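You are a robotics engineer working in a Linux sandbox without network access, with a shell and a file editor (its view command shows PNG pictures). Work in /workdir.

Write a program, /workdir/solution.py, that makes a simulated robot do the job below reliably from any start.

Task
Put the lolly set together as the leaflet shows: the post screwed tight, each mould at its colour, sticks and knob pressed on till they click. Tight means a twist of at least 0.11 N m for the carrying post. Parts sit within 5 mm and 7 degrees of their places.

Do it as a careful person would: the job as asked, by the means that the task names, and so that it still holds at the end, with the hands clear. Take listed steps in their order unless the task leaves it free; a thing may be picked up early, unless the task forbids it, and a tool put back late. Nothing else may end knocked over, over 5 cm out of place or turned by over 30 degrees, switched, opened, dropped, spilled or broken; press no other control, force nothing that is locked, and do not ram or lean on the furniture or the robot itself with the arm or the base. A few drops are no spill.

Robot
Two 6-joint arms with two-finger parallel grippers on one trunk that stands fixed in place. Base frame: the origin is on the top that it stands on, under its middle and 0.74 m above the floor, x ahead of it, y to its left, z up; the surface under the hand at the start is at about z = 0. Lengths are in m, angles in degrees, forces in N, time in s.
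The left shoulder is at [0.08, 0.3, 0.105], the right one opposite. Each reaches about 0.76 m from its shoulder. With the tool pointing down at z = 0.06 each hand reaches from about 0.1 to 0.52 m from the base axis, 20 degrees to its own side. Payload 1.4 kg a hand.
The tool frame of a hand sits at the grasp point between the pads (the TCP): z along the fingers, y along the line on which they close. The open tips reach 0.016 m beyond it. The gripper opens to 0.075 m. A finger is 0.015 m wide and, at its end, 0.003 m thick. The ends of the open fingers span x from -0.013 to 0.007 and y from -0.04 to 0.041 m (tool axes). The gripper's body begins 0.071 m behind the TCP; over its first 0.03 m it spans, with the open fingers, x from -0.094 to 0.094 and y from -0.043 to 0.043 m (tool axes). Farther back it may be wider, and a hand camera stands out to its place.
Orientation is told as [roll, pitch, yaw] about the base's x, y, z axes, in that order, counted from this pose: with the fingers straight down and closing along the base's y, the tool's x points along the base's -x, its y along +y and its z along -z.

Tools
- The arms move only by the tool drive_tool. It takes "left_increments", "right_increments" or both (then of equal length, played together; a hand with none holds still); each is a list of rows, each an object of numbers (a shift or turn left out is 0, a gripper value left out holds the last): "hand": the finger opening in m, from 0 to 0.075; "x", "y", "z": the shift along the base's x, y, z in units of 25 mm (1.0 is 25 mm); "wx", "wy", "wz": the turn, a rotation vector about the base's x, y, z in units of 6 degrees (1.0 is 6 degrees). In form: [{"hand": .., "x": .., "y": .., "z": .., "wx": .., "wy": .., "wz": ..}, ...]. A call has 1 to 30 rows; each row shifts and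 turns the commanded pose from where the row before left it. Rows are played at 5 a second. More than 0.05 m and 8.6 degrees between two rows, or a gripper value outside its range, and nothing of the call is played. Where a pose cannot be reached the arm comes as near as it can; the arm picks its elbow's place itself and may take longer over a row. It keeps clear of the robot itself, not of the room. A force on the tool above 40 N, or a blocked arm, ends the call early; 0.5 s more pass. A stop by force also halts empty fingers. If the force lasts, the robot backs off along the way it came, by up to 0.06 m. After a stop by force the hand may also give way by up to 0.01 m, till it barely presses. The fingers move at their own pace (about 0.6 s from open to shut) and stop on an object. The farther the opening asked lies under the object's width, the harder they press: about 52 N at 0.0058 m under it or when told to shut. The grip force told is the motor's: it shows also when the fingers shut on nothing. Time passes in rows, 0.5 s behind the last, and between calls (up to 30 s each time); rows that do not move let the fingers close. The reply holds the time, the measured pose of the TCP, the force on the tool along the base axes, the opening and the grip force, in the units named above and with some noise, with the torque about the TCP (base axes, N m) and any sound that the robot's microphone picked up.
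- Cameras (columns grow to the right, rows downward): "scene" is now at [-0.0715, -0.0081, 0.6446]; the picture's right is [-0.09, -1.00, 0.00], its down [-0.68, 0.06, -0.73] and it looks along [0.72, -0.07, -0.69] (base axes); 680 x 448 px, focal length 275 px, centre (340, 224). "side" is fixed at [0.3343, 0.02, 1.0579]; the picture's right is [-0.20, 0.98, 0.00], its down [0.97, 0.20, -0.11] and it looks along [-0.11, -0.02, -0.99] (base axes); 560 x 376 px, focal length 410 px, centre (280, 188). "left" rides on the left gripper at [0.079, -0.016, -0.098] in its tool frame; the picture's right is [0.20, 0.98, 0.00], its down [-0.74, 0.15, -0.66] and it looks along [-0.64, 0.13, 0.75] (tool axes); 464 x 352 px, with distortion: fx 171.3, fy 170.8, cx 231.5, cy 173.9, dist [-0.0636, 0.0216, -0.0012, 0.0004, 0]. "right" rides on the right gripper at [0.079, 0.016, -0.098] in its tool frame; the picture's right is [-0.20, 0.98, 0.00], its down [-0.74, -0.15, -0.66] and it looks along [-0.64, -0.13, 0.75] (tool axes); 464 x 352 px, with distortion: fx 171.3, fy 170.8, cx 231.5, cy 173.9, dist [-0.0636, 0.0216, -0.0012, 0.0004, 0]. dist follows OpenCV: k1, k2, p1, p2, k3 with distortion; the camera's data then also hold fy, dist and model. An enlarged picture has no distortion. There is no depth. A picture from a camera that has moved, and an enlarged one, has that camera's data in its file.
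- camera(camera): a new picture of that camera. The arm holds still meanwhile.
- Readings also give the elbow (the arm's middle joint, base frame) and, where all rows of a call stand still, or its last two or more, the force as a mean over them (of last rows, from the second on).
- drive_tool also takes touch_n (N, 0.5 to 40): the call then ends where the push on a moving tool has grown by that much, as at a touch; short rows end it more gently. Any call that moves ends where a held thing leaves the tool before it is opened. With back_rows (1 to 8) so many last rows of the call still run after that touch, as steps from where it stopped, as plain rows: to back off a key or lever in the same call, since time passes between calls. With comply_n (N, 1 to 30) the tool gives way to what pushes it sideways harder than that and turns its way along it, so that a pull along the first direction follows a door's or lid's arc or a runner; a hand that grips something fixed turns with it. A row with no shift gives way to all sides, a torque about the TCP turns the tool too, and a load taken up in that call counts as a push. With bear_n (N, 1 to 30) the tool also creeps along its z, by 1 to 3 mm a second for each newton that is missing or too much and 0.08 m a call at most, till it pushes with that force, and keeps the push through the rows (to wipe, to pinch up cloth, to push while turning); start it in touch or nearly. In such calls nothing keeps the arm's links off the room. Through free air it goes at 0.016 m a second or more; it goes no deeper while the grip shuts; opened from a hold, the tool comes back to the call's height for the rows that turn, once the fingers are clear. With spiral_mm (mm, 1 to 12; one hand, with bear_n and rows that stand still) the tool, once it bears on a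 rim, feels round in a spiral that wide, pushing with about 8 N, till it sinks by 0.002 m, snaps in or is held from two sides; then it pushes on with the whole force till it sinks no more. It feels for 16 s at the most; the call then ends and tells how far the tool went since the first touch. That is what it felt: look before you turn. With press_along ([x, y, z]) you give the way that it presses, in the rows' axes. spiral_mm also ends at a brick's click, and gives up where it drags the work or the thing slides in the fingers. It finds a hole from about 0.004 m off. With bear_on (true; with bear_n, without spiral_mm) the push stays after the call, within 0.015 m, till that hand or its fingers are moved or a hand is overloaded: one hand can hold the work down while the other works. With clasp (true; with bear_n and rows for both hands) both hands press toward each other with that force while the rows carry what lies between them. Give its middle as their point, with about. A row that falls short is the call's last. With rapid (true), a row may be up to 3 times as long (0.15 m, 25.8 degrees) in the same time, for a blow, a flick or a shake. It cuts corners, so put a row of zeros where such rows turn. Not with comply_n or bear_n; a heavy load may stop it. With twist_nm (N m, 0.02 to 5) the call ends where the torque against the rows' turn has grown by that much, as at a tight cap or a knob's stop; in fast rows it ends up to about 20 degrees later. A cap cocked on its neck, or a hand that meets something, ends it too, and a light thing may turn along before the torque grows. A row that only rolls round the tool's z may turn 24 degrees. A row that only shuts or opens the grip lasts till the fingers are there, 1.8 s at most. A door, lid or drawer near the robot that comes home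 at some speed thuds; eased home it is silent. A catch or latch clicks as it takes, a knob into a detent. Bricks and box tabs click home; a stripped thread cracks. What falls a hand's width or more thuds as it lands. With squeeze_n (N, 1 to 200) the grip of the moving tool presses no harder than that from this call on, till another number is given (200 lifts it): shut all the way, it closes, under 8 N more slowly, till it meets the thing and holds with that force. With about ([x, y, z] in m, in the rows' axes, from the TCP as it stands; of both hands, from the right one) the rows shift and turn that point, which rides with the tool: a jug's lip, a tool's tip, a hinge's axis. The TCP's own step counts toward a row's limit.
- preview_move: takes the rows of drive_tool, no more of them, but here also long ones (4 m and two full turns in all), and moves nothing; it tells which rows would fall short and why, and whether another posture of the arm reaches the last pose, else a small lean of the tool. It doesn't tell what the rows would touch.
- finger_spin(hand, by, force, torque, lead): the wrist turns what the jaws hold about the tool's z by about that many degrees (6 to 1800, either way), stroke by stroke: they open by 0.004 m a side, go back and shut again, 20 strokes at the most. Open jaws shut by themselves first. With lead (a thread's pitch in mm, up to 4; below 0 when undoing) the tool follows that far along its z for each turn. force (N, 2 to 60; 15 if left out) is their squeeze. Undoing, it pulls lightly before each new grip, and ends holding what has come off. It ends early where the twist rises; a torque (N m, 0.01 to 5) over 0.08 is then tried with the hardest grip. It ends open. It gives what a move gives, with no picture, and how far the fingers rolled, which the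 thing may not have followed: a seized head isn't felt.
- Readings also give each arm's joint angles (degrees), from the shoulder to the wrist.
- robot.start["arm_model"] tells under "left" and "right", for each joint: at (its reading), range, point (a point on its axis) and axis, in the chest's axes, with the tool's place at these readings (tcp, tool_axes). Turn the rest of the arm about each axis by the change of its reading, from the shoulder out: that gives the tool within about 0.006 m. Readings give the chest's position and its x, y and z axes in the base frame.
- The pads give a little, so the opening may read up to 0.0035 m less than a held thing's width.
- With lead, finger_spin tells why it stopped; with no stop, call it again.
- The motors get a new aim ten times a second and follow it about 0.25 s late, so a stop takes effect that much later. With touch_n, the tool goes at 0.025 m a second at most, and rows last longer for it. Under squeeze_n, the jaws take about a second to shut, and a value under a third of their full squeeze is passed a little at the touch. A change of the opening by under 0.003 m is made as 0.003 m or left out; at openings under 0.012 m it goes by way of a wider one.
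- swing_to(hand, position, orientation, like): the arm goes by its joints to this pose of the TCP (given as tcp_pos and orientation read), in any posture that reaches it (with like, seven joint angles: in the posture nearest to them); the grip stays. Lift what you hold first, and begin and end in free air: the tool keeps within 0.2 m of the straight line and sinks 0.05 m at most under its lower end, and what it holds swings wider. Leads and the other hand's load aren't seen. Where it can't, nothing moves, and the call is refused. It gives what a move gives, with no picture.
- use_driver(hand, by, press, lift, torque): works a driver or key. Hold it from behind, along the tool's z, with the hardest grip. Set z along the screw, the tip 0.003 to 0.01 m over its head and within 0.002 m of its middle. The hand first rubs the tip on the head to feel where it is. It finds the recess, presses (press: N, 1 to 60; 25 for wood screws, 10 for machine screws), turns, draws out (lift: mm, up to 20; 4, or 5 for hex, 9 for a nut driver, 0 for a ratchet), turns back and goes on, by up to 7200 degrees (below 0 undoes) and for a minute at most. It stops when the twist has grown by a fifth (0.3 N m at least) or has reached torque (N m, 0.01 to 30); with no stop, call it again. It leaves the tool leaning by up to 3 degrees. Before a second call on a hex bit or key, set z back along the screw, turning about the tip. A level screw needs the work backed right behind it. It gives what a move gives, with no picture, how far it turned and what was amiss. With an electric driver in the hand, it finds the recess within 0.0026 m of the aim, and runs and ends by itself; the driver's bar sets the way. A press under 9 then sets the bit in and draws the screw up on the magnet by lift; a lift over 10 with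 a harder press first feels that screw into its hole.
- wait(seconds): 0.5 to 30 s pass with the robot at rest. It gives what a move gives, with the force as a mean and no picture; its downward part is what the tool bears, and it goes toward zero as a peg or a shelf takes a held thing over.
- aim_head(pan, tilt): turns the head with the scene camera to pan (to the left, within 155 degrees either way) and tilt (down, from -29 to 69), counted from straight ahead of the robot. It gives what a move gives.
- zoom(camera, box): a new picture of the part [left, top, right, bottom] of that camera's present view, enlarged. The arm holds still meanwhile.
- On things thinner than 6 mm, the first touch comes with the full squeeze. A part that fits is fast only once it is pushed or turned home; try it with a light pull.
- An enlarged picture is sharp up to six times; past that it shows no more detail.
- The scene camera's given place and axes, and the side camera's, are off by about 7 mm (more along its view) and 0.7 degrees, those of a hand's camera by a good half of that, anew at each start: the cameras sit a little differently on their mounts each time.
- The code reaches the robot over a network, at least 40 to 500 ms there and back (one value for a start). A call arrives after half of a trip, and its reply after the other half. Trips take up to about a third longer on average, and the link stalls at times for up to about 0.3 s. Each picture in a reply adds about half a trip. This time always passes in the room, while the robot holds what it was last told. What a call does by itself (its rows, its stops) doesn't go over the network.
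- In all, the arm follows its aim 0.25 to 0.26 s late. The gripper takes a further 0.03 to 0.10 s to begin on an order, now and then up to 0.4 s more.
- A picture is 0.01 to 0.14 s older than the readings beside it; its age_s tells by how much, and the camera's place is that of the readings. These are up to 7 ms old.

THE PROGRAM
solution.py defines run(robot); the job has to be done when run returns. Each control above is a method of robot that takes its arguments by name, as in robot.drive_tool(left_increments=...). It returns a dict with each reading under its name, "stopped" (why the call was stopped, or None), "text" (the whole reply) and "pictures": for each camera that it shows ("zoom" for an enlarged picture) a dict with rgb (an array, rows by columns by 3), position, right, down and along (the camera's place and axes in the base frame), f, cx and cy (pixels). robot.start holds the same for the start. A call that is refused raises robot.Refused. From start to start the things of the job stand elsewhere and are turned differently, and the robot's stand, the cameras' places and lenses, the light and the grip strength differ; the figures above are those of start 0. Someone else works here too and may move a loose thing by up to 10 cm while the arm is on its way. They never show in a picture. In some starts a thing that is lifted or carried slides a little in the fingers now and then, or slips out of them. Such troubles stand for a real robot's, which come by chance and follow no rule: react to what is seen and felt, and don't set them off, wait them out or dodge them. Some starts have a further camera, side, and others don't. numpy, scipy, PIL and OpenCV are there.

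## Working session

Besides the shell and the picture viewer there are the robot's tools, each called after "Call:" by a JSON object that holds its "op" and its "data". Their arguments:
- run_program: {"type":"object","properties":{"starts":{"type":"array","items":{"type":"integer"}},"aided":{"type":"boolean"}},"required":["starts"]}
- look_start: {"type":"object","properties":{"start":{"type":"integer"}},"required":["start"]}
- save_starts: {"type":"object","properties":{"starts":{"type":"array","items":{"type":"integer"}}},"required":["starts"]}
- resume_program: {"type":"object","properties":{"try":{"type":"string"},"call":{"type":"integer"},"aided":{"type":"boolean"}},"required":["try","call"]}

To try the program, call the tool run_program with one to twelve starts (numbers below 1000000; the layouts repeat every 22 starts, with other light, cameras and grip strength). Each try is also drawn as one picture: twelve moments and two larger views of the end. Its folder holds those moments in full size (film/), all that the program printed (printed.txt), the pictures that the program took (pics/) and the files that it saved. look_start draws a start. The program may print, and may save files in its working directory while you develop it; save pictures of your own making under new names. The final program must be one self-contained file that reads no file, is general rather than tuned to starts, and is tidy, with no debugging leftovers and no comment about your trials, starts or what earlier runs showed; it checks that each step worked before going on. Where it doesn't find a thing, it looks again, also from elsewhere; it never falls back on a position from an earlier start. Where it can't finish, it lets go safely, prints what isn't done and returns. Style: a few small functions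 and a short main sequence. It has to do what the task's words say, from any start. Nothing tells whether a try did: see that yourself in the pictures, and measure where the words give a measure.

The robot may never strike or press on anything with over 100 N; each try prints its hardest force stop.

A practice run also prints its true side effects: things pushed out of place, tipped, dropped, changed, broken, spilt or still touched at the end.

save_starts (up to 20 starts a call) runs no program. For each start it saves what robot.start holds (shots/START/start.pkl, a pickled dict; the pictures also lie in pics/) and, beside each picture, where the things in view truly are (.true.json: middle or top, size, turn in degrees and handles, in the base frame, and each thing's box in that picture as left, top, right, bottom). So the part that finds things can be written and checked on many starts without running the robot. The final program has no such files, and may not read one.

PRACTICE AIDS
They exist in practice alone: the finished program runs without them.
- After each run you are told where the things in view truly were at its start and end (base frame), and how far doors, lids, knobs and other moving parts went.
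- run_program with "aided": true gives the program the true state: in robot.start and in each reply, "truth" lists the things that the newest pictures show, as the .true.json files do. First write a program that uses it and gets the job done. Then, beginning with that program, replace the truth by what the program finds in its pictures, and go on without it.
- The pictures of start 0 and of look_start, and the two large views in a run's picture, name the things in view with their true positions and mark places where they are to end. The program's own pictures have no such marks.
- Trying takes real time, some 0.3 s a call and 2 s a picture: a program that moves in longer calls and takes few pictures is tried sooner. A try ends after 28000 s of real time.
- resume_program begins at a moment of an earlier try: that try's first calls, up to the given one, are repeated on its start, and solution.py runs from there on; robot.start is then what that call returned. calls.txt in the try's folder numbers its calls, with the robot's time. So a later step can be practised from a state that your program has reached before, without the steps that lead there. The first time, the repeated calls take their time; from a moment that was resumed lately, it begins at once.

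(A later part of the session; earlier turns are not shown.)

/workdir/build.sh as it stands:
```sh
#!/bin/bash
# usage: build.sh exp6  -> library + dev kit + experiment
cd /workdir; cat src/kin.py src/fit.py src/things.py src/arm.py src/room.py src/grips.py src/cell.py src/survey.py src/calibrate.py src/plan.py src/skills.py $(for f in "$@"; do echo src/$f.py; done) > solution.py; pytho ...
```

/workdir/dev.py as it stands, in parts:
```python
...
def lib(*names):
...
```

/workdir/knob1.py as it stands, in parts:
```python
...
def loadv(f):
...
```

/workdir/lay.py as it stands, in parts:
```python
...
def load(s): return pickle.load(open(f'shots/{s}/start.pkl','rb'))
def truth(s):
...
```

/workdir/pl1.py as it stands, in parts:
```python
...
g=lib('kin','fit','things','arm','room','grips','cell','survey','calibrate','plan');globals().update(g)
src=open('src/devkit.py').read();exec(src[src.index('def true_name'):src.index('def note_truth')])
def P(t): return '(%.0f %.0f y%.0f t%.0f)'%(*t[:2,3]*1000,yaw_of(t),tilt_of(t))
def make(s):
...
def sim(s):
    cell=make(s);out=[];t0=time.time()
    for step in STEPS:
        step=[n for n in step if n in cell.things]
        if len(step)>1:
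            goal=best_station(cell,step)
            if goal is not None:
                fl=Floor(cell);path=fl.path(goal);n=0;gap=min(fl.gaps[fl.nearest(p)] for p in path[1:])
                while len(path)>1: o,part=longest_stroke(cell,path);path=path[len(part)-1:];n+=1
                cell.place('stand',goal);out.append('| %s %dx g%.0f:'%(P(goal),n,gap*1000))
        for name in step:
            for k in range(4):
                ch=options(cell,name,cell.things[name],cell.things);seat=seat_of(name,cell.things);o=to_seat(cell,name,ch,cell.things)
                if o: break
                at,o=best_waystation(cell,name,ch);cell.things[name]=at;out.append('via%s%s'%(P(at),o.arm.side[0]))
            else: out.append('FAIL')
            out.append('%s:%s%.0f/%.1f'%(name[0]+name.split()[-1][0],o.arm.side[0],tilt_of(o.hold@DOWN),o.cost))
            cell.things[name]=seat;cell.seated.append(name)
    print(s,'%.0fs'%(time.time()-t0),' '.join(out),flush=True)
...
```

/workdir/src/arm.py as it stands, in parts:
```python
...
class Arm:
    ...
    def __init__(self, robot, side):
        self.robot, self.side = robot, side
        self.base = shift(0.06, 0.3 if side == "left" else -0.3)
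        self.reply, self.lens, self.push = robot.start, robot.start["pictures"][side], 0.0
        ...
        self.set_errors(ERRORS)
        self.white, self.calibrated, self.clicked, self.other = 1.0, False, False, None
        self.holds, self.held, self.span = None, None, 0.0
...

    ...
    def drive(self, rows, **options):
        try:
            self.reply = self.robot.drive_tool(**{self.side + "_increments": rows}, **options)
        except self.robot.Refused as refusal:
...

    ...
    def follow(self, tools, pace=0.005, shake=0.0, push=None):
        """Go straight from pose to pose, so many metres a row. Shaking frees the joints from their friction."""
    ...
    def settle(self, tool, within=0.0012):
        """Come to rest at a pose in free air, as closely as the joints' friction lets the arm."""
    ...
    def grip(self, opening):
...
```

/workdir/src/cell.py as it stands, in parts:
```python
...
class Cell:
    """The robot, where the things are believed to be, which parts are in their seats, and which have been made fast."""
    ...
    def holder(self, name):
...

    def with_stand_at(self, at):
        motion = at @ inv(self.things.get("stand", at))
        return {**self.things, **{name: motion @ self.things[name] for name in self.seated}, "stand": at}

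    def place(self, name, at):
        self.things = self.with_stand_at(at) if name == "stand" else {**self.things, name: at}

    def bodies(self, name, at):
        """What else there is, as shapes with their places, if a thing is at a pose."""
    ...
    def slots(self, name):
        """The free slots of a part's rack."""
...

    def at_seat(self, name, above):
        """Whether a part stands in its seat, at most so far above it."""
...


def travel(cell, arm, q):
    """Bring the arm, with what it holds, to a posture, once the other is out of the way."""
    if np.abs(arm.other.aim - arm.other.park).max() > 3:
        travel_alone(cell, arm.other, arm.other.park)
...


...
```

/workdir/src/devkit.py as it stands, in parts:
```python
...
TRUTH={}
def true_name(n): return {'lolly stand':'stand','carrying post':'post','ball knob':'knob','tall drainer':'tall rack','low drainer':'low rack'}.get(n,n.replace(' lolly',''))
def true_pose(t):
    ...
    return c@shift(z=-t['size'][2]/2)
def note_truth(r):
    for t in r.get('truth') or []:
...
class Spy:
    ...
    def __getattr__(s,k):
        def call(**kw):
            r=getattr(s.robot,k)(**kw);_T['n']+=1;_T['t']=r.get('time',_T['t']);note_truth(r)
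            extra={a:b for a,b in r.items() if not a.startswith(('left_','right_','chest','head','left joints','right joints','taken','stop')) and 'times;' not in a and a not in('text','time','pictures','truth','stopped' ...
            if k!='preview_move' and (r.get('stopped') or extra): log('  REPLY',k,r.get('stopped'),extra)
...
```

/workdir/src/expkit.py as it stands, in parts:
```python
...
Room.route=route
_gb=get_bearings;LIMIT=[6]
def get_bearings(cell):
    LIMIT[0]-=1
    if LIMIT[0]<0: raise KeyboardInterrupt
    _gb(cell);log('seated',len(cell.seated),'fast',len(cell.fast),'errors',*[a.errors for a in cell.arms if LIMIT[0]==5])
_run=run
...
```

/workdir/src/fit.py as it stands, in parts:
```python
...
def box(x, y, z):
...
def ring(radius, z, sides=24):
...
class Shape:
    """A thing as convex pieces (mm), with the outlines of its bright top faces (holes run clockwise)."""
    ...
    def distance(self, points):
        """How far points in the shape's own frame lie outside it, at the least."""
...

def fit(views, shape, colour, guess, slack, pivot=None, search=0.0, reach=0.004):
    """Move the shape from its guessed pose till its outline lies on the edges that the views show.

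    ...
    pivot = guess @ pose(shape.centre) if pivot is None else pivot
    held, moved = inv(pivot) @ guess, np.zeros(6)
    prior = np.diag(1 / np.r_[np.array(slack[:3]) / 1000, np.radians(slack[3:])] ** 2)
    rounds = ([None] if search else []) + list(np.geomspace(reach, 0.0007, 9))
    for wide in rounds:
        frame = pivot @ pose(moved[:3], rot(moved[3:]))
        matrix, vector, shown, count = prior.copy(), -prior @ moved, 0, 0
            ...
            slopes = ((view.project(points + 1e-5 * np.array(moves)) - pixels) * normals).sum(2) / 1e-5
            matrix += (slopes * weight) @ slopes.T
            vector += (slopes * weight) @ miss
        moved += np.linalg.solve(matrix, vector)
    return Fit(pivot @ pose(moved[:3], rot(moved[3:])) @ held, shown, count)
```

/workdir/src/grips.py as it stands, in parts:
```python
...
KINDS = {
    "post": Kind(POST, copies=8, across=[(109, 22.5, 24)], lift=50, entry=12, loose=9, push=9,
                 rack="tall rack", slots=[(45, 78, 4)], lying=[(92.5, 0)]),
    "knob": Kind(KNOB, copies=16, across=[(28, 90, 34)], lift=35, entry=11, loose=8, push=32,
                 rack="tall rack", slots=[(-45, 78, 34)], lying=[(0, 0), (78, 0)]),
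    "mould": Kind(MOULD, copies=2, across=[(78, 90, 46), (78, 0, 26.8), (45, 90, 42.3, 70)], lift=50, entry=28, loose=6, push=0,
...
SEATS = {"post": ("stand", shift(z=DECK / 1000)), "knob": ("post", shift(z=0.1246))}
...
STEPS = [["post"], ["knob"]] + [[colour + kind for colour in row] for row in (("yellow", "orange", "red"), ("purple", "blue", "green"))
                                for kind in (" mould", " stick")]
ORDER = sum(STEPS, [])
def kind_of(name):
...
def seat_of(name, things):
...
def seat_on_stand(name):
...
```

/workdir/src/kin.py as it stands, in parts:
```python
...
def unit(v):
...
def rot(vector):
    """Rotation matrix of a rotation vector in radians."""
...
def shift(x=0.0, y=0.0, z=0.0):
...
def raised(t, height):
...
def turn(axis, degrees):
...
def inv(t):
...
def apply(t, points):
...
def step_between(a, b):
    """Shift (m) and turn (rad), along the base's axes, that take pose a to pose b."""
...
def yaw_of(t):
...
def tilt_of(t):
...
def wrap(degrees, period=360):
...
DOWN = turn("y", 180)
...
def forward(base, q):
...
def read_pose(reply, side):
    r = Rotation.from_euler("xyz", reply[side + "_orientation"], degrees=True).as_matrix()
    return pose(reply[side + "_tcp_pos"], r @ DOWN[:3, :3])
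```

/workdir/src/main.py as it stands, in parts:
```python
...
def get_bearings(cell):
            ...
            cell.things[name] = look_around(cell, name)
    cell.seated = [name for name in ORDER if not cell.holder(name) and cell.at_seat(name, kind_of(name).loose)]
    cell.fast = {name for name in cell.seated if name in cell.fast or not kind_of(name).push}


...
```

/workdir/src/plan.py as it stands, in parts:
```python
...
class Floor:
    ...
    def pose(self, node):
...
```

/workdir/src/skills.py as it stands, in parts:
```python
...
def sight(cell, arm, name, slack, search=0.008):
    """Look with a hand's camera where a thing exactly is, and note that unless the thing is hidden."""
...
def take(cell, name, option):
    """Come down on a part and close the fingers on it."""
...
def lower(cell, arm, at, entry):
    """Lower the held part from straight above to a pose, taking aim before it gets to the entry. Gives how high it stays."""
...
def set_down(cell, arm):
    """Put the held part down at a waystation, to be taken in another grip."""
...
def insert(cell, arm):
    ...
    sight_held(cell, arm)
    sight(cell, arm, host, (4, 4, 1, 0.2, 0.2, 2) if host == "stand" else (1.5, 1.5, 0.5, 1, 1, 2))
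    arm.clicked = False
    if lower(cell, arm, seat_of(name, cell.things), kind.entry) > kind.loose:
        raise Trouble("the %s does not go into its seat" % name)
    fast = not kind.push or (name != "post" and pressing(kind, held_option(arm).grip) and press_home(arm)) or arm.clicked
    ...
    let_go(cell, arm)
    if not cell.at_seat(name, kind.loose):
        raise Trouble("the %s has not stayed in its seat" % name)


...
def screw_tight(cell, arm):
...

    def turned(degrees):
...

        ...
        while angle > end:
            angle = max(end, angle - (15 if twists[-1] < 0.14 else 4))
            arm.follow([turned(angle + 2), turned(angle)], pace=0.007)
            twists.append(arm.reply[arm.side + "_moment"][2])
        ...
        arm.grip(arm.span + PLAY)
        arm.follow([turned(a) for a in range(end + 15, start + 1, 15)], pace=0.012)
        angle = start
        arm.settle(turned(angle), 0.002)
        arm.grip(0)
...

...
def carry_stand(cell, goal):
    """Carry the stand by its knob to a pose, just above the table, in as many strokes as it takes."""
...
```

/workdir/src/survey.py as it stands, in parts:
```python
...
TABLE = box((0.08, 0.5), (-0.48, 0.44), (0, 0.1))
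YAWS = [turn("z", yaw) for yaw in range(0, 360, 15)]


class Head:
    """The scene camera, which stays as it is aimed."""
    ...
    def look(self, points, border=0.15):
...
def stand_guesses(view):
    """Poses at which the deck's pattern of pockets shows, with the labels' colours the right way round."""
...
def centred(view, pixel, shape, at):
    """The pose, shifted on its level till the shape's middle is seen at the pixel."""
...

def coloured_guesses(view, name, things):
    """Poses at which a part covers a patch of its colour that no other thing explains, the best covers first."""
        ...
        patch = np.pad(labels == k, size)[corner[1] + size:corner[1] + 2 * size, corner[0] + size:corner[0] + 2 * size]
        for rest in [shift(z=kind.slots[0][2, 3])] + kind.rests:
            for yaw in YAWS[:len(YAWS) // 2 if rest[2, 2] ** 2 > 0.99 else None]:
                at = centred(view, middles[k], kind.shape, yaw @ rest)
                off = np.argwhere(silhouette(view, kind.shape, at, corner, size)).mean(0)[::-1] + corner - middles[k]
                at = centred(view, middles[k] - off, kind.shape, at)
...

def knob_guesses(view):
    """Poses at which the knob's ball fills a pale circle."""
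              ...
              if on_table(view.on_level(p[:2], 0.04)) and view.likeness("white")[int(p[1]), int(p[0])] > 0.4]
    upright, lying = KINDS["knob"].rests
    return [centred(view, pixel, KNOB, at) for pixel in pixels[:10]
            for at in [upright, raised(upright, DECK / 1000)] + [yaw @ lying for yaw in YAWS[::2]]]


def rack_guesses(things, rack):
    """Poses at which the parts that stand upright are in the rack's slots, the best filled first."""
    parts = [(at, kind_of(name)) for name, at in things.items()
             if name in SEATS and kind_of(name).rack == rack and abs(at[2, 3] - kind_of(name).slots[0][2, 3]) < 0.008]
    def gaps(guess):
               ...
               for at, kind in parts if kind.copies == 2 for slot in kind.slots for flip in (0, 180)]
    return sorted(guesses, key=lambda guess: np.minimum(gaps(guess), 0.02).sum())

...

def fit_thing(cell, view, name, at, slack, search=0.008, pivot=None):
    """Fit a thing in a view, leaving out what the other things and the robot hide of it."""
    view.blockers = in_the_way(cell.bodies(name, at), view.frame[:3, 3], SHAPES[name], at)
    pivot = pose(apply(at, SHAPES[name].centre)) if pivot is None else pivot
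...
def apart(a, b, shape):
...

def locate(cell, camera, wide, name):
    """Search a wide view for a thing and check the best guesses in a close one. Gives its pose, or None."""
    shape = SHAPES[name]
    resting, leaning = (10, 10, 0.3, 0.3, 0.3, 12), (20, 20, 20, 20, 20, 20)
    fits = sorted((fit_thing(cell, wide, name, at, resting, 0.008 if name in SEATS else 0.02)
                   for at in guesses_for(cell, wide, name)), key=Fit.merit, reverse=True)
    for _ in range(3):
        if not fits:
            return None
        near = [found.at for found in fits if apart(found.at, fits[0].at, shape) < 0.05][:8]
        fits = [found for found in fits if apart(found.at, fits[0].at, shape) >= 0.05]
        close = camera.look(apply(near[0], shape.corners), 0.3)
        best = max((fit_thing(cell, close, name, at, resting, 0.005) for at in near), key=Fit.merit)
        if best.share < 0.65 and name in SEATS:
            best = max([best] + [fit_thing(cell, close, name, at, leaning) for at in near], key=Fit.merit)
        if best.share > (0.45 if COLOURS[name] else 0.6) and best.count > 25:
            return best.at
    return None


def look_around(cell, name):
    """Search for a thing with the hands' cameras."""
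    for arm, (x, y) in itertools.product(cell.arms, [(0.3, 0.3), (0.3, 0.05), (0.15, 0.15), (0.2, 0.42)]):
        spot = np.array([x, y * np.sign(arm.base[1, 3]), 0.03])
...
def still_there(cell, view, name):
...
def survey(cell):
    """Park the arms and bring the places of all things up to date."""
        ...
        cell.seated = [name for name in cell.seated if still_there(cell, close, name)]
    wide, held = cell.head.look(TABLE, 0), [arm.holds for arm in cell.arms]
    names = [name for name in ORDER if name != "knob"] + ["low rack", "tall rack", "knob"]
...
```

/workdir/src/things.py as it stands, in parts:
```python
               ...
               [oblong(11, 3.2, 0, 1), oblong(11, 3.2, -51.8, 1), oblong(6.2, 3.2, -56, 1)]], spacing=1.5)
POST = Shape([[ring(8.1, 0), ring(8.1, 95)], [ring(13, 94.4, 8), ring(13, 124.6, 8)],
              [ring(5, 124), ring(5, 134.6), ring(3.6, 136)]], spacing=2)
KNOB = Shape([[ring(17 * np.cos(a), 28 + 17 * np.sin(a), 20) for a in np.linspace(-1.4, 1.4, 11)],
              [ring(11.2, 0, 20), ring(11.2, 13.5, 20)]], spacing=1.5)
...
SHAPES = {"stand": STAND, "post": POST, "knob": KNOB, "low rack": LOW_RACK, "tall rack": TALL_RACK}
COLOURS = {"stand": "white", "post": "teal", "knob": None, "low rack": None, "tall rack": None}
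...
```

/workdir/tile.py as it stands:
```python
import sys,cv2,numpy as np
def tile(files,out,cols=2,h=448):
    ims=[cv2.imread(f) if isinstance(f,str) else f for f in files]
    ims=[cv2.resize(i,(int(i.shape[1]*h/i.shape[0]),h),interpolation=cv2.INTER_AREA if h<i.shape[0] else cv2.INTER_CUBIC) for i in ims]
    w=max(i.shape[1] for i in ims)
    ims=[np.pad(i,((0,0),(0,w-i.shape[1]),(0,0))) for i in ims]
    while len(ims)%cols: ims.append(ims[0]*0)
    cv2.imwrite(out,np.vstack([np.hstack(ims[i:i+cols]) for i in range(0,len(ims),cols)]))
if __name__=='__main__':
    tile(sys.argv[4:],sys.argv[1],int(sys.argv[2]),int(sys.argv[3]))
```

View /tmp/a.jpg

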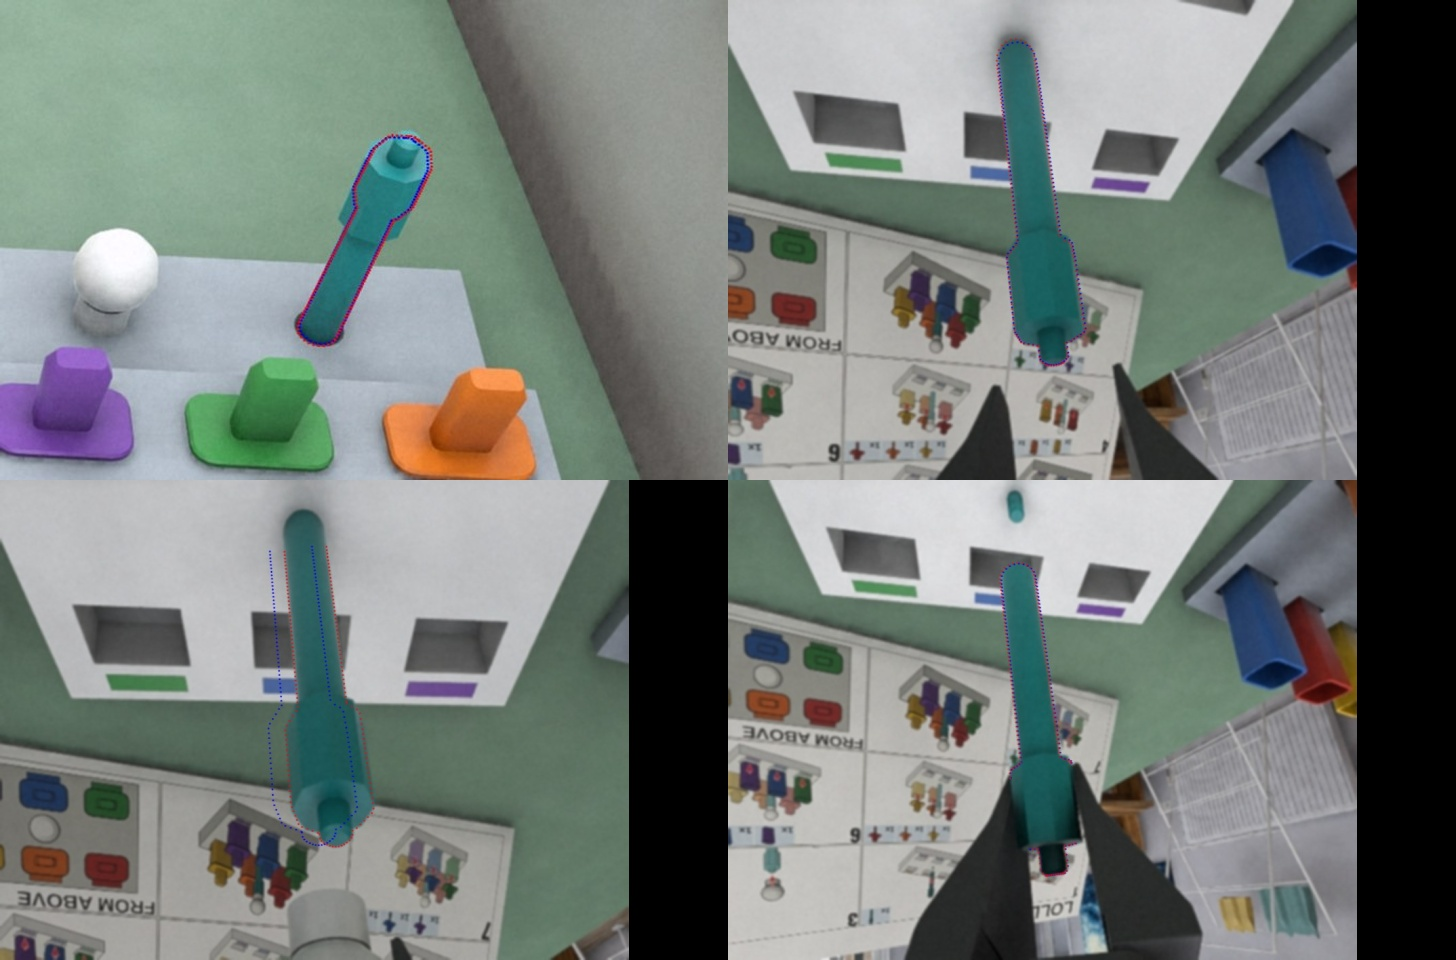

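```bash
cd /workdir && grep END runs/019*/log.txt; ls -la --time-style=full-iso runs/019_start*/film.png | awk '{print $7,$9}'; cat dev.py; cat > bias1.py <<'EOF'
from knob1 import *
import glob
src=open('src/fit.py').read()
def D(a,b): d=step_between(a,b);return '[%5.1f %5.1f %5.1f]'%(*d[:3]*1000,)
def variant(sig):
    s=src[src.index('def fit('):]
    s=s.replace("np.zeros(6)","np.zeros(7)").replace("np.radians(slack[3:])]","np.radians(slack[3:]), %f]"%sig).replace("rot(moved[3:])","rot(moved[3:6])")
    s=s.replace("            matrix +=","            slopes, miss = np.vstack([slopes, np.ones(len(miss))]), miss - moved[6]\n            matrix +=").replace("@ held, shown, count)","@ held, shown, count), moved[6]")
    G=dict(g);exec(s,G);return G['fit']
f0,f1=variant(1e-3),variant(1.0)
for f in sorted(glob.glob('runs/01[78]*/v*.pkl')):
    v,d=loadv(f);name=d['tag'].replace('held ','')
    if d['truth'] is None: continue
    sh=SHAPES[name];c=pose(sh.centre);out=[]
    for F in (f0,f1):
        r,sw=F([v],sh,COLOURS[name],d['at'],(8,8,8,2,2,4),pose(apply(d['at'],sh.centre)))
        ray=unit(apply(r.at,sh.centre)-v.frame[:3,3]);out.append('%s along %4.1f sw %.2f'%(D(d['truth']@c,r.at@c),1000*ray@step_between(d['truth']@c,r.at@c)[:3],sw))
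    print(f[5:17],'%-18s'%d['tag'],'f%4.0f'%v.f,*out)
EOF
python bias1.py
```

```text
runs/019_start1/log.txt:1096.0 #486 END real 1280s
runs/019_start16/log.txt: 217.0 #127 END real 271s
runs/019_start2/log.txt: 209.9 #123 END real 267s
runs/019_start9/log.txt: 230.3 #126 END real 282s
00:00:00.000000000 runs/019_start1/film.png
00:00:00.000000000 runs/019_start16/film.png
00:00:00.000000000 runs/019_start2/film.png
00:00:00.000000000 runs/019_start9/film.png
import sys,pickle,glob,json
from tile import tile
def lib(*names):
    g={}
    for n in names: exec(compile(open(f'/workdir/src/{n}.py').read(),f'/workdir/src/{n}.py','exec'),g)
    return g
def draw(g,view,items,k=2):
    import cv2,numpy as np
    im=cv2.resize(np.clip(view.rgb,0,255).astype('u1')[:,:,::-1],None,fx=k,fy=k,interpolation=cv2.INTER_CUBIC)
    for shape,at,col in items:
        for p in g['visible_edges'](view,shape,at)[2]: cv2.circle(im,tuple(np.round(((p+.5)*k-.5)*16).astype(int)),16,col,-1,cv2.LINE_AA,4)
    return im
017_start16/ post               f 307 [  3.9   0.1  -1.7] along  4.0 sw -0.00 [  3.9   0.1  -1.7] along  3.9 sw -0.01
017_start16/ held post          f 253 [  1.6   0.5  -1.3] along  2.1 sw -0.00 [ -0.3   0.2  -0.5] along -0.0 sw -0.32
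017_start16/ held post          f 248 [  2.1   3.2  -1.8] along  4.2 sw -0.00 [  0.7   1.7  -1.5] along  2.3 sw -0.22
017_start16/ stand              f 164 [ -0.2   0.5   0.5] along -0.3 sw 0.00 [ -0.2   0.6   0.4] along -0.2 sw 0.11
017_start16/ stand              f 164 [  0.1  -0.2   0.2] along -0.2 sw 0.00 [  0.2  -0.1   0.2] along -0.1 sw 0.09
017_start16/ knob               f 750 [ -1.0   0.4   1.0] along -0.5 sw -0.00 [ -1.2  -0.2   1.5] along -1.3 sw -0.25
017_start16/ held knob          f 658 [ -0.6   0.2  -0.2] along  0.2 sw -0.00 [ -0.6   0.2  -0.1] along  0.1 sw -0.01
017_start16/ held knob          f 671 [  0.3   0.7  -0.5] along  0.8 sw -0.00 [ -0.1   0.3  -0.3] along  0.3 sw -0.21
017_start16/ stand              f 182 [ -0.4  -0.0   0.1] along -0.2 sw 0.00 [ -0.4   0.0  -0.0] along -0.1 sw 0.11
017_start16/ post               f 435 [  1.8   1.8  -2.4] along  3.4 sw -0.00 [ -1.0  -0.6   1.1] along -1.5 sw -0.44
017_start16/ knob               f 751 [  0.5   0.2  -1.0] along  1.0 sw -0.00 [  0.2   0.1  -0.7] along  0.6 sw -0.12
017_start16/ green mould        f 367 [  1.9  -0.2   0.8] along  0.8 sw 0.00 [  1.9  -0.2   0.8] along  0.8 sw 0.04
017_start16/ held green mould   f 329 [  1.8   0.5   1.4] along  0.9 sw 0.00 [  2.8   0.7   0.3] along  2.3 sw 0.27
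017_start16/ held green mould   f 332 [  0.6  -1.7   0.6] along  1.2 sw 0.00 [  1.6  -3.4  -0.4] along  3.5 sw 0.22
017_start16/ stand              f 211 [ -0.0  -0.4   0.7] along -0.1 sw 0.00 [ -0.0  -0.5   0.6] along -0.1 sw 0.08
017_start16/ green mould        f 372 [  0.8  -0.5   0.5] along  0.2 sw -0.00 [  0.7  -0.3   0.5] along  0.1 sw -0.09
017_start16/ blue mould         f 285 [  0.8   0.2   0.3] along  0.5 sw -0.00 [  0.6   0.1   0.4] along  0.2 sw -0.10
017_start16/ held blue mould    f 287 [  1.6  -0.2   1.0] along  1.2 sw 0.00 [  2.3  -0.1   0.8] along  1.9 sw 0.28
017_start16/ held blue mould    f 289 [ -0.0  -0.5   1.0] along  0.1 sw 0.00 [  0.2  -0.9   0.9] along  0.6 sw 0.19
017_start16/ stand              f 191 [ -0.0  -0.3   0.6] along -0.2 sw 0.00 [  0.0  -0.3   0.5] along -0.1 sw 0.09
017_start16/ blue mould         f 291 [  0.3  -0.6   0.4] along  0.3 sw 0.00 [  0.4  -0.8   0.3] along  0.4 sw 0.07
017_start16/ purple mould       f 369 [  2.0  -0.1   0.9] along  0.8 sw 0.00 [  2.0  -0.1   0.9] along  0.8 sw 0.02
017_start16/ held purple mould  f 329 [  2.6  -0.2   1.6] along  1.5 sw 0.00 [  3.3  -0.1   1.3] along  2.2 sw 0.34
017_start16/ held purple mould  f 331 [ -0.4  -0.2   0.5] along -0.3 sw 0.00 [  0.5  -1.9  -0.6] along  1.9 sw 0.26
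017_start16/ stand              f 293 [ -0.4  -0.2   0.3] along -0.4 sw 0.00 [ -0.4  -0.2   0.3] along -0.4 sw 0.02
017_start16/ purple mould       f 372 [ -0.6   0.2   0.2] along -0.5 sw 0.00 [ -0.5   0.1   0.2] along -0.4 sw 0.05
017_start16/ green stick        f 252 [ -0.4  -0.4   0.4] along -0.5 sw -0.00 [ -0.8  -0.3   0.7] along -1.1 sw -0.15
017_start16/ green stick        f 252 [ -0.5  -0.4   0.5] along -0.6 sw -0.00 [ -0.8  -0.3   0.7] along -1.0 sw -0.12
017_start16/ green stick        f 252 [ -0.2  -0.3   0.2] along -0.3 sw -0.00 [ -0.9  -0.1   0.8] along -1.2 sw -0.22
017_start16/ green stick        f 252 [  0.5  -1.3  -0.1] along  0.7 sw -0.00 [ -1.1  -1.1   0.9] along -1.2 sw -0.15
017_start16/ green stick        f 252 [  3.4  -1.7  -1.0] along  3.6 sw -0.00 [  2.7  -1.5  -0.5] along  2.7 sw -0.11
017_start16/ held green stick   f 289 [ -0.3  -1.8   0.6] along  0.0 sw -0.00 [ -0.5  -1.7   0.6] along -0.2 sw -0.09
017_start16/ held green stick   f 287 [  0.5  -0.8  -0.4] along -0.9 sw -0.00 [  0.9  -1.8  -0.4] along -1.9 sw -0.41
017_start16/ stand              f 164 [ -0.4  -0.2   0.3] along -0.1 sw 0.00 [ -0.4  -0.2   0.3] along -0.1 sw 0.00
017_start16/ stand              f 164 [ -0.4  -0.2   0.3] along -0.1 sw 0.00 [ -0.4  -0.2   0.3] along -0.1 sw 0.00
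017_start16/ stand              f 164 [ -0.4  -0.2   0.3] along -0.1 sw 0.00 [ -0.4  -0.2   0.3] along -0.1 sw 0.00
017_start16/ stand              f 164 [ -0.4  -0.2   0.3] along -0.1 sw 0.00 [ -0.4  -0.2   0.3] along -0.1 sw 0.00
017_start16/ stand              f 164 [ -0.4  -0.2   0.3] along -0.1 sw 0.00 [ -0.4  -0.2   0.3] along -0.1 sw 0.00
018_start1/v post               f 317 [  6.2  -3.2  -2.8] along  7.0 sw -0.00 [ -0.1   0.7   0.7] along -0.8 sw -0.40
018_start1/v held post          f 269 [  4.9  -2.2  -2.9] along  6.0 sw -0.00 [ -0.1   1.1   0.4] along -0.8 sw -0.54
018_start1/v held post          f 269 [  4.1   1.0  -2.5] along  4.8 sw -0.00 [ -0.7  -1.4   0.6] along -1.4 sw -0.48
018_start1/v stand              f 206 [  0.1  -0.1   0.2] along -0.1 sw 0.00 [  0.1  -0.1   0.1] along -0.1 sw 0.04
018_start16/ post               f 304 [  2.7   0.2  -2.3] along  3.6 sw -0.00 [  2.7   0.2  -2.3] along  3.5 sw -0.00
018_start16/ held post          f 255 [  0.4  -0.6  -2.1] along  1.3 sw -0.00 [ -4.2  -1.3   0.2] along -3.8 sw -0.58
018_start16/ held post          f 252 [  2.4   1.3  -1.4] along  2.9 sw -0.00 [ -0.1  -1.4   0.4] along -1.1 sw -0.34
018_start16/ stand              f 164 [  0.5   0.1   0.4] along -0.1 sw 0.00 [  0.6   0.1   0.3] along -0.0 sw 0.12
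018_start16/ stand              f 164 [  4.4   0.3  -0.1] along  2.2 sw 0.00 [  4.2   0.2  -0.2] along  2.1 sw 0.01
018_start16/ stand              f 164 [  6.0   2.2   0.3] along  3.1 sw 0.00 [  6.0   2.2   0.2] along  3.1 sw 0.05
018_start16/ stand              f 164 [  5.7   2.1   0.4] along  2.8 sw 0.00 [  5.8   2.1   0.4] along  2.9 sw 0.02
018_start16/ stand              f 164 [  0.0  -0.6   0.3] along -0.4 sw 0.00 [  0.1  -0.5   0.3] along -0.3 sw 0.08
018_start16/ knob               f 713 [ -0.8  -1.4   0.0] along -1.2 sw -0.00 [ -0.9  -1.9   0.3] along -1.8 sw -0.21
018_start16/ held knob          f 658 [ -1.0  -0.1  -0.6] along -0.0 sw -0.00 [ -1.1  -0.2  -0.6] along -0.1 sw -0.04
018_start16/ held knob          f 654 [  1.0   0.1   0.4] along  0.7 sw -0.00 [  0.8  -0.0   0.5] along  0.5 sw -0.14
018_start16/ post               f 381 [  3.1   1.8  -2.2] along  3.9 sw -0.00 [ -1.3  -0.7   2.0] along -2.5 sw -0.50
018_start9/v post               f 295 [  1.4  -6.5  -1.8] along  5.0 sw -0.00 [  1.3  -6.3  -1.7] along  4.8 sw -0.02
018_start9/v held post          f 260 [  0.6  -5.4   1.0] along  3.1 sw -0.00 [ -5.5  -0.5   1.0] along -3.9 sw -0.53
018_start9/v held post          f 261 [  4.8   0.4  -2.7] along  5.5 sw -0.00 [ -0.9  -1.2   0.2] along -1.2 sw -0.41
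018_start9/v stand              f 164 [  1.1  -1.0   0.7] along -0.1 sw 0.00 [  1.2  -1.0   0.6] along  0.0 sw 0.09
```

```bash
cd /workdir && cat > bias2.py <<'EOF'
from knob1 import *
import glob
V=[loadv(f) for f in sorted(glob.glob('runs/01[5678]*/v*.pkl'))];V=[(v,d) for v,d in V if d['tag'].endswith('post') and d['truth'] is not None]
for r1,r2,r3,top in ((8.1,13,5,136),(8,12.8,5,136),(7.9,13,5,136),(7.9,12.8,4.8,136),(7.8,12.8,4.8,135.8),(7.8,12.7,4.8,135.8)):
    sh=Shape([[ring(r1,0),ring(r1,95)],[ring(r2,94.4,8),ring(r2,124.6,8)],[ring(r3,124),ring(r3,top-1.4),ring(r3-1.4,top)]],spacing=2);out=[];n=0
    for v,d in V:
        c=pose(sh.centre);r=fit([v],sh,'teal',d['at'],(8,8,8,2,2,4),pose(apply(d['at'],sh.centre)));n+=r.share
        ray=unit(apply(r.at,sh.centre)-v.frame[:3,3]);out.append(1000*ray@step_between(d['truth']@c,r.at@c)[:3])
    print(r1,r2,r3,top,'share %.3f'%(n/len(V)),'mean %.1f sd %.1f'%(np.mean(out),np.std(out)),np.round(out).astype(int))
EOF
python bias2.py
```

```text
8.1 13 5 136 share 0.894 mean 3.8 sd 1.4 [4 2 4 4 2 4 4 2 4 3 7 6 5 4 1 3 4 5 3 5]
8 12.8 5 136 share 0.910 mean 2.5 sd 1.2 [2 1 3 2 1 3 2 1 3 2 5 5 4 2 1 2 2 3 2 2]
7.9 13 5 136 share 0.921 mean 2.2 sd 1.5 [ 3  1  2  3  0  3  3  1  3  2  5  5  4  2  0  2  2  3 -1  1]
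7.9 12.8 4.8 136 share 0.918 mean 1.6 sd 1.4 [ 2  1  2  1  0  3  1  1  3  1  4  4  3  1  0  2  1  2 -2  1]
7.8 12.8 4.8 135.8 share 0.921 mean 0.8 sd 1.3 [ 1  0  1  0  0  2  1  0  2  0  3  4  2  0 -1  1  0  1 -2  0]
7.8 12.7 4.8 135.8 share 0.922 mean 0.6 sd 1.3 [ 0  0  1  0  0  2  0  0  2 -1  2  4  2  0 -1  1 -1  1 -2  0]
```

```bash
cd /workdir && cat > ed.py <<'EOF'
def sub(f,a,b):
    f='/workdir/src/'+f+'.py';s=open(f).read();assert s.count(a)==1,(f,s.count(a),a);open(f,'w').write(s.replace(a,b))
def cut(f,a,z,b):
    """replace from marker a up to (not including) marker z"""
    f='/workdir/src/'+f+'.py';s=open(f).read();i=s.index(a);j=s.index(z,i) if z else len(s);open(f,'w').write(s[:i]+b+s[j:])
EOF
python - <<'EOF'
from ed import *
cut('things','POST = Shape','KNOB = Shape','''POST = Shape([[ring(7.8, 0), ring(7.8, 95)], [ring(12.75, 94.4, 8), ring(12.75, 124.6, 8)],
              [ring(4.8, 124), ring(4.8, 134.4), ring(3.4, 135.8)]], spacing=2)
''')
cut('cell','    def with_stand_at','    def place(','''    def with_stand_at(self, at):
        """The things' places if the stand is at a pose, with the parts on it squarely in their seats."""
        things = {**self.things, **{name: at @ seat_on_stand(name) for name in self.seated}, "stand": at}
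        if "post" in self.seated:
            things["post"] = things["post"] @ turn("z", yaw_of(self.things["post"]) - yaw_of(self.things["stand"]))
        return things

''')
cut('cell','    def at_seat','\n\ndef travel(','''    def at_seat(self, name):
        """Whether a part stands in its seat, fast or not."""
        kind, off = kind_of(name), inv(seat_of(name, self.things)) @ self.things[name]
        if name in self.fast:
            return np.linalg.norm(off[:3, 3]) < 0.015
        return (np.hypot(*off[:2, 3]) < 0.007 and -0.006 < off[2, 3] < kind.loose and tilt_of(off) < 8
                and (kind.copies > 2 or abs(wrap(yaw_of(off), 180)) < 10))
''')
sub('skills','cell.at_seat(name, kind.loose)','cell.at_seat(name)')
sub('main','''cell.at_seat(name, kind_of(name).loose)]
    cell.fast = {name for name in cell.seated if name in cell.fast or not kind_of(name).push}
''','''cell.at_seat(name)]
    cell.fast = {name for name in cell.seated if name in cell.fast or not kind_of(name).push}
''')
sub('skills','''    sight(cell, arm, host, (4, 4, 1, 0.2, 0.2, 2) if host == "stand" else (1.5, 1.5, 0.5, 1, 1, 2))
    arm.clicked = False
    if lower(cell, arm, seat_of(name, cell.things), kind.entry) > kind.loose:
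''','''    cell.place("stand", cell.things["stand"])
    sight(cell, arm, host, {"stand": (4, 4, 1, 0.2, 0.2, 2), "post": (2, 2, 0.2, 0.2, 0.2, 4)}.get(host, (2, 2, 0.3, 1, 1, 2)))
    arm.clicked = False
    if lower(cell, arm, seat_of(name, cell.things), kind.entry) > kind.loose and not arm.clicked:
''')
sub('skills','''angle - (15 if twists[-1] < 0.14 else 4))
            arm.follow([turned(angle + 2), turned(angle)], pace=0.007)''','''angle - (22.5 if twists[-1] < 0.14 else 4))
            arm.follow([turned(angle + 1), turned(angle)], pace=0.012)''')
sub('skills','''start + 1, 15)], pace=0.012)
        angle = start
        arm.settle(turned(angle), 0.002)''','''start + 1, 15)], pace=0.02)
        angle = start
        arm.settle(turned(angle), 0.0025)''')
# survey
sub('survey','''YAWS = [turn("z", yaw) for yaw in range(0, 360, 15)]
''','''YAWS = [turn("z", yaw) for yaw in range(0, 360, 15)]
RACKS = ["low rack", "tall rack"]
RESTING, LEANING = (10, 10, 0.3, 0.3, 0.3, 12), (20, 20, 20, 20, 20, 20)  # how far off a guess may be
''')
sub('survey','''def coloured_guesses(view, name, things):''','''def laid(view, pixel, shape, rest, things):
    """The same for a pose of rest, on the highest top that is seen there, or on the table."""
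    for level in (0.064, 0.034, 0.014):
        at = centred(view, pixel, shape, raised(rest, level))
        spot = [*apply(at, shape.centre)[:2], level]
        if any(abs(SHAPES[name].distance(apply(inv(things[name]), [spot]))[0]) < 0.002 for name in RACKS + ["stand"] if name in things):
            return at
    return centred(view, pixel, shape, rest)


def coloured_guesses(view, name, things):''')
cut('survey','        for rest in [shift(z=kind.slots[0][2, 3])]','                off = np.argwhere','''        rests = [laid(view, middles[k], kind.shape, rest, things) for rest in kind.rests]
        for rest in rests + [shift(z=kind.slots[0][2, 3])] * (kind.rack not in things):
            for yaw in YAWS[:len(YAWS) // 2 if rest[2, 2] ** 2 > 0.99 else None]:
                at = centred(view, middles[k], kind.shape, yaw @ rest)
''')
sub('survey','def knob_guesses(view):','def knob_guesses(view, things):')
cut('survey','    upright, lying = KINDS["knob"].rests','\n\ndef rack_guesses','''    upright, lying = KINDS["knob"].rests
    return [laid(view, pixel, KNOB, rest, things) for pixel in pixels[:10] for rest in [upright] + [yaw @ lying for yaw in YAWS[::2]]]
''')
cut('survey','''    return sorted(guesses, key=lambda guess: np.minimum(gaps''','\n\ndef fit_thing','''    around = [shift(*step) @ things[rack] for step in box(*[np.arange(-0.09, 0.1, 0.03)] * 2, [0])] if rack in things else []
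    return sorted(guesses, key=lambda guess: np.minimum(gaps(guess), 0.02).sum())[:6] + around


def guesses_for(cell, view, name):
    """The places made for a thing, and the poses at which the view seems to show it."""
    things = cell.things
    if name not in SEATS:
        return [], stand_guesses(view) if name == "stand" else rack_guesses(things, name)
    places = cell.slots(name) + ([seat_of(name, things)] if SEATS[name][0] in things else [])
    return places, knob_guesses(view, things) if name == "knob" else coloured_guesses(view, name, things)[:10]
''')
cut('survey','def locate(','\n\ndef look_around','''def locate(cell, camera, wide, name):
    """Search a wide view for a thing and check the best guesses in a close one. Gives its pose, or None."""
    shape, (places, guesses) = SHAPES[name], guesses_for(cell, wide, name)

    def merit(found):
        return found.merit() + 0.1 * any(np.abs((found.at - place)[:3, 3] / (2, 2, 1)).max() < 0.003 for place in places)

    fits = sorted((fit_thing(cell, wide, name, at, RESTING, 0.008 if name in SEATS else 0.02) for at in places + guesses),
                  key=merit, reverse=True)
    for _ in range(3):
        if not fits:
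            return None
        near = [found.at for found in fits if apart(found.at, fits[0].at, shape) < 0.05][:8]
        fits = [found for found in fits if apart(found.at, fits[0].at, shape) >= 0.05]
        close = camera.look(apply(near[0], shape.corners), 0.3)
        best = max((fit_thing(cell, close, name, at, RESTING, 0.005) for at in near), key=merit)
        if best.share < 0.65 and name in SEATS:
            best = max([best] + [fit_thing(cell, close, name, at, LEANING) for at in near], key=merit)
        if best.share > (0.5 if COLOURS[name] else 0.6) and best.count > 25:
            return best.at
    return None
''')
cut('survey','    wide, held = cell.head.look(TABLE, 0)',None,'''    wide = cell.head.look(TABLE, 0)
    lost = [name for name in RACKS + ORDER if name not in cell.seated and not cell.holder(name)
            and not (name in cell.things and still_there(cell, wide, name))]
    parts = [name for name in lost if name in SEATS]
    cell.things = {name: at for name, at in cell.things.items() if name not in parts}
    for name in parts:
        if kind_of(name).copies == 2 and kind_of(name).rack in lost:
            others = {other: at for other, at in cell.things.items() if other not in RACKS}
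            for at in coloured_guesses(wide, name, others)[:1]:
                cell.things[name] = fit_thing(cell, wide, name, at, RESTING).at
    for name in lost:
        at = locate(cell, cell.head, wide, name)
        if at is not None:
            cell.things[name] = at
        elif name in parts:
            cell.things.pop(name, None)
''')
sub('expkit',"if LIMIT[0]<0: raise KeyboardInterrupt","if LIMIT[0]<0: raise KeyboardInterrupt\n    if SURVEY_ONLY: survey(cell);raise KeyboardInterrupt")
sub('expkit',"LIMIT=[6]","LIMIT=[7];SURVEY_ONLY=False")
EOF
sed -n '/^def survey/,$p' src/survey.py; cat sv1.py; ls runs/008_start5/pics | head
```

```text
def survey(cell):
    """Park the arms and bring the places of all things up to date."""
    for arm in cell.arms:
        park(cell, arm)
    find_stand(cell, cell.head.look(TABLE, 0))
    if cell.seated:
        close = cell.head.look(apply(cell.things["stand"], box((-0.11, 0.11), (-0.07, 0.07), (0, 0.2))), 0)
        cell.seated = [name for name in cell.seated if still_there(cell, close, name)]
    wide = cell.head.look(TABLE, 0)
    lost = [name for name in RACKS + ORDER if name not in cell.seated and not cell.holder(name)
            and not (name in cell.things and still_there(cell, wide, name))]
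    parts = [name for name in lost if name in SEATS]
    cell.things = {name: at for name, at in cell.things.items() if name not in parts}
    for name in parts:
        if kind_of(name).copies == 2 and kind_of(name).rack in lost:
            others = {other: at for other, at in cell.things.items() if other not in RACKS}
            for at in coloured_guesses(wide, name, others)[:1]:
                cell.things[name] = fit_thing(cell, wide, name, at, RESTING).at
    for name in lost:
        at = locate(cell, cell.head, wide, name)
        if at is not None:
            cell.things[name] = at
        elif name in parts:
            cell.things.pop(name, None)
from sv0 import *
import time
g=lib('kin','fit','things','arm','room','grips','survey');globals().update(g)
np.set_printoptions(precision=1,suppress=True,linewidth=200)
def P(t): return '(%.0f %.0f %.0f y%.0f t%.0f)'%(*t[:3,3]*1000,yaw_of(t),tilt_of(t))
def wide(s):
    p=pickle.load(open(f'runs/008_start{s}/views.pkl','rb'))[0]['pic'];return View(p,camera_frame(p),white_of(p['rgb']))
if __name__=='__main__':
  for s in (5,11,15,18):
    v=wide(s);T={true_name(n):true_pose(t) for n,t in truth(s).items() if true_name(n) in SHAPES}
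    t=time.time();G=stand_guesses(v);print(s,'stand',P(T['stand']),[P(a) for a in G],'%.1f'%(time.time()-t));things={}
    for n in SEATS:
        t=time.time();G=coloured_guesses(v,n) if COLOURS[n] else knob_guesses(v);things[n]=G[0]
        bad=np.linalg.norm((G[0]-T[n])[:3,3])>.025
        if bad or n=='knob': print('  ',n,P(T[n]),[P(a) for a in G[:3]],len(G),'%.1f'%(time.time()-t))
    for r in ('low rack','tall rack'): print('  ',r,P(T[r]) if r in T else '',[P(a) for a in rack_guesses(things,r)[:3]])
000_left.json
000_left.png
000_right.json
000_right.png
000_scene.json
000_scene.png
000_side.json
000_side.png
007_scene.json
007_scene.png
```

```bash
cd /workdir && cat > mock.py <<'EOF'
"""Kinematic stand-in for the robot: exercises planning and skills offline (no pictures)."""
from dev import *
from lay import truth,load
import numpy as np,cv2,time,sys,types,copy,traceback
g=lib('kin','fit','things','arm','room','grips','cell','survey','calibrate','plan','skills','main');globals().update(g)
src=open('src/devkit.py').read();exec(src[src.index('def true_name'):src.index('def note_truth')])
def P(t): return '(%.0f %.0f y%.0f t%.0f)'%(*t[:2,3]*1000,yaw_of(t),tilt_of(t))
def things_of(s):
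    T={}
    for k in (s,s+22):
        try: T.update({true_name(n):true_pose(t) for n,t in truth(k).items() if true_name(n) in SHAPES})
        except FileNotFoundError: pass
    if 'low rack' not in T:
        L=[n for n in T if 'mould' in n and T[n][2,3]>.003];T['low rack']=rack_guesses({n:T[n] for n in L},'low rack')[0]
    return T
class Fake:
    Refused=KeyError
    def __init__(s,st): s.start=load(st);s.r={k:v for k,v in s.start.items() if k!='pictures'};s.t=0;s.want=0;s.turned=0;s.n=0
    def drive_tool(s,**kw):
        side=list(kw)[0].split('_')[0];rows=kw[side+'_increments'];arm=next(a for a in s.cell.arms if a.side==side);s.t+=.2*len(rows)+.8;s.n+=1
        assert 0<len(rows)<=30
        r=dict(s.r,stopped=None);t=forward(arm.base,arm.aim);r[side+'_tcp_pos']=t[:3,3];r[side+'_orientation']=Rotation.from_matrix(t[:3,:3]@DOWN[:3,:3].T).as_euler('xyz',degrees=True)
        if 'hand' in rows[0]: r[side+'_width']=rows[0]['hand'] or s.want
        if arm.holds=='post' and arm.push>5: s.turned-=sum(x.get('wz',0) for x in rows)*6
        r[side+'_moment']=[0,0,.05+.3*(s.turned>1050)];s.r=dict(r)
        if arm.push>15: r['heard']='snap'
        return r
def sim(s):
    robot=Fake(s);out=[];t0=time.time();T=things_of(s)
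    def survey(cell):
        robot.cell=cell
        for a in cell.arms: g['park'](cell,a);a.calibrated=True
        if not cell.things: cell.things=dict(T)
    def Cell2(r): c=Cell(r);robot.cell=c;return c
    def take2(cell,name,o):
        robot.want=o.grip.width;out.append('%s:%s%.0f'%(name[0]+name.split()[-1][0],o.arm.side[0],tilt_of(o.hold@DOWN)));take(cell,name,o)
    def carry2(cell,goal): out.append('|'+P(goal));carry_stand(cell,goal)
    def down2(cell,arm): n=arm.holds;set_down(cell,arm);out.append('via'+P(cell.things[n]))
    head=types.SimpleNamespace(look=lambda *a:None)
    g.update(survey=survey,Cell=Cell2,take=take2,carry_stand=carry2,set_down=down2,Head=lambda r:head,sight=lambda *a:None,sight_held=lambda *a:None,still_there=lambda *a:True,print=lambda *a:out.append('\n   '+' '.join(map(str,a))),
             ORDER=[n for n in ORDER if n in T],STEPS=[[n for n in st if n in T] for st in STEPS])
    try: g['run'](robot)
    except Exception: out.append(traceback.format_exc())
    print(s,'cpu %.0fs sim %.0fs calls %d'%(time.time()-t0,robot.t,robot.n),' '.join(out),flush=True)
if __name__=='__main__':
    for s in map(int,sys.argv[1:]): sim(s)
EOF
(timeout 550 python mock.py 0 1 2 3 > /tmp/m1.txt 2>&1 &) ; timeout 550 python mock.py 4 5 11 12 > /tmp/m2.txt 2>&1; sleep 20; cat /tmp/m1.txt /tmp/m2.txt | cut -c1-700 | head -60
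```

```text
0 cpu 48s sim 1799s calls 654 pp:r35 pp:l25 kk:r35 |(220 -30 y32 t0) kk:l40 kk:l30 ym:l45 om:l50 rm:l20 |(230 50 y152 t0) kk:r35 kk:l30 ys:r110 via(188 -120 y90 t75) ys:r70 ys:r20 os:r45 rs:r20 |(270 -30 y-149 t0) kk:l40 pm:l35 bm:l50 gm:l35 |(330 -20 y-44 t0) kk:l40 ps:r20 bs:r40 gs:r20 
   The lolly set is put together.
1 cpu 39s sim 1530s calls 563 pp:r35 pp:r25 kk:r30 ym:l35 om:l50 rm:l40 ys:r30 os:r45 rs:r20 |(308 0 y-139 t0) kk:r40 pm:l35 bm:l50 gm:l35 |(308 0 y-42 t0) kk:l40 ps:r20 bs:l75 bs:r45 gs:r20 
   The lolly set is put together.
2 cpu 26s sim 1542s calls 568 pp:r35 pp:r20 kk:r25 ym:l35 om:l50 rm:l35 |(245 2 y144 t0) kk:r40 kk:r30 ys:r20 os:r55 rs:r20 pm:l5 bm:l45 gm:l20 |(205 62 y-21 t0) kk:l40 kk:l35 ps:r20 bs:r45 gs:r20 
   The lolly set is put together.
3 cpu 49s sim 1647s calls 601 pp:r45 pp:l25 kk:l50 |(316 5 y42 t0) kk:l40 kk:l30 ym:l35 om:l50 rm:l35 |(276 25 y147 t0) kk:r40 ys:r20 os:r45 rs:r70 rs:r20 pm:l5 bm:l45 gm:l20 |(306 5 y-40 t0) kk:l40 kk:l35 ps:r20 bs:r50 gs:r20 
   The lolly set is put together.
4 cpu 40s sim 1733s calls 633 pp:r25 pp:r25 kk:r30 |(232 -47 y28 t0) kk:l40 kk:l35 ym:l35 om:l50 rm:l35 |(262 33 y148 t0) kk:r40 kk:l30 ys:r20 os:r45 rs:r20 |(262 -27 y-152 t0) kk:l40 pm:l35 bm:l50 gm:l35 |(262 33 y-32 t0) kk:r40 kk:l30 ps:r20 bs:r45 gs:r20 
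   The lolly set is put together.
5 cpu 82s sim 1832s calls 658 pp:r20 pp:r20 kk:r25 ym:l35 om:l40 rm:l35 |(226 -36 y162 t0) kk:r40 kk:l30 ys:r20 os:r45 rs:r82 via(132 160 y-90 t108) rs:l70 rs:r20 |(226 -56 y-169 t0) kk:l30 pm:l35 bm:l50 gm:l20 |(366 -76 y-34 t0) kk:r40 kk:l35 ps:r25 bs:l75 bs:r45 gs:r20 
   The lolly set is put together.
11 cpu 42s sim 1502s calls 552 pp:r20 pp:r20 kk:r25 ym:l30 om:l45 rm:l20 |(348 -55 y148 t0) kk:r40 ys:r20 os:r45 |(208 -35 y-167 t0) kk:r30 pm:l30 bm:l50 gm:l20 |(348 -55 y-62 t0) kk:l40 ps:r20 bs:l75 bs:r45 gs:r20 
   The lolly set is put together.
12 cpu 36s sim 1597s calls 590 pp:r45 pp:r25 kk:r35 ym:l35 om:l45 rm:l35 ys:l110 via(220 72 y-0 t75) ys:l65 ys:l30 os:r45 rs:r20 |(253 -35 y-152 t0) kk:r40 pm:l35 bm:l50 gm:l35 |(263 35 y-31 t0) kk:l40 kk:l30 ps:r20 bs:r50 gs:r20 
   The lolly set is put together.
```

```bash
cd /workdir && ./build.sh main devkit expkit
```

```text
(no output)
```

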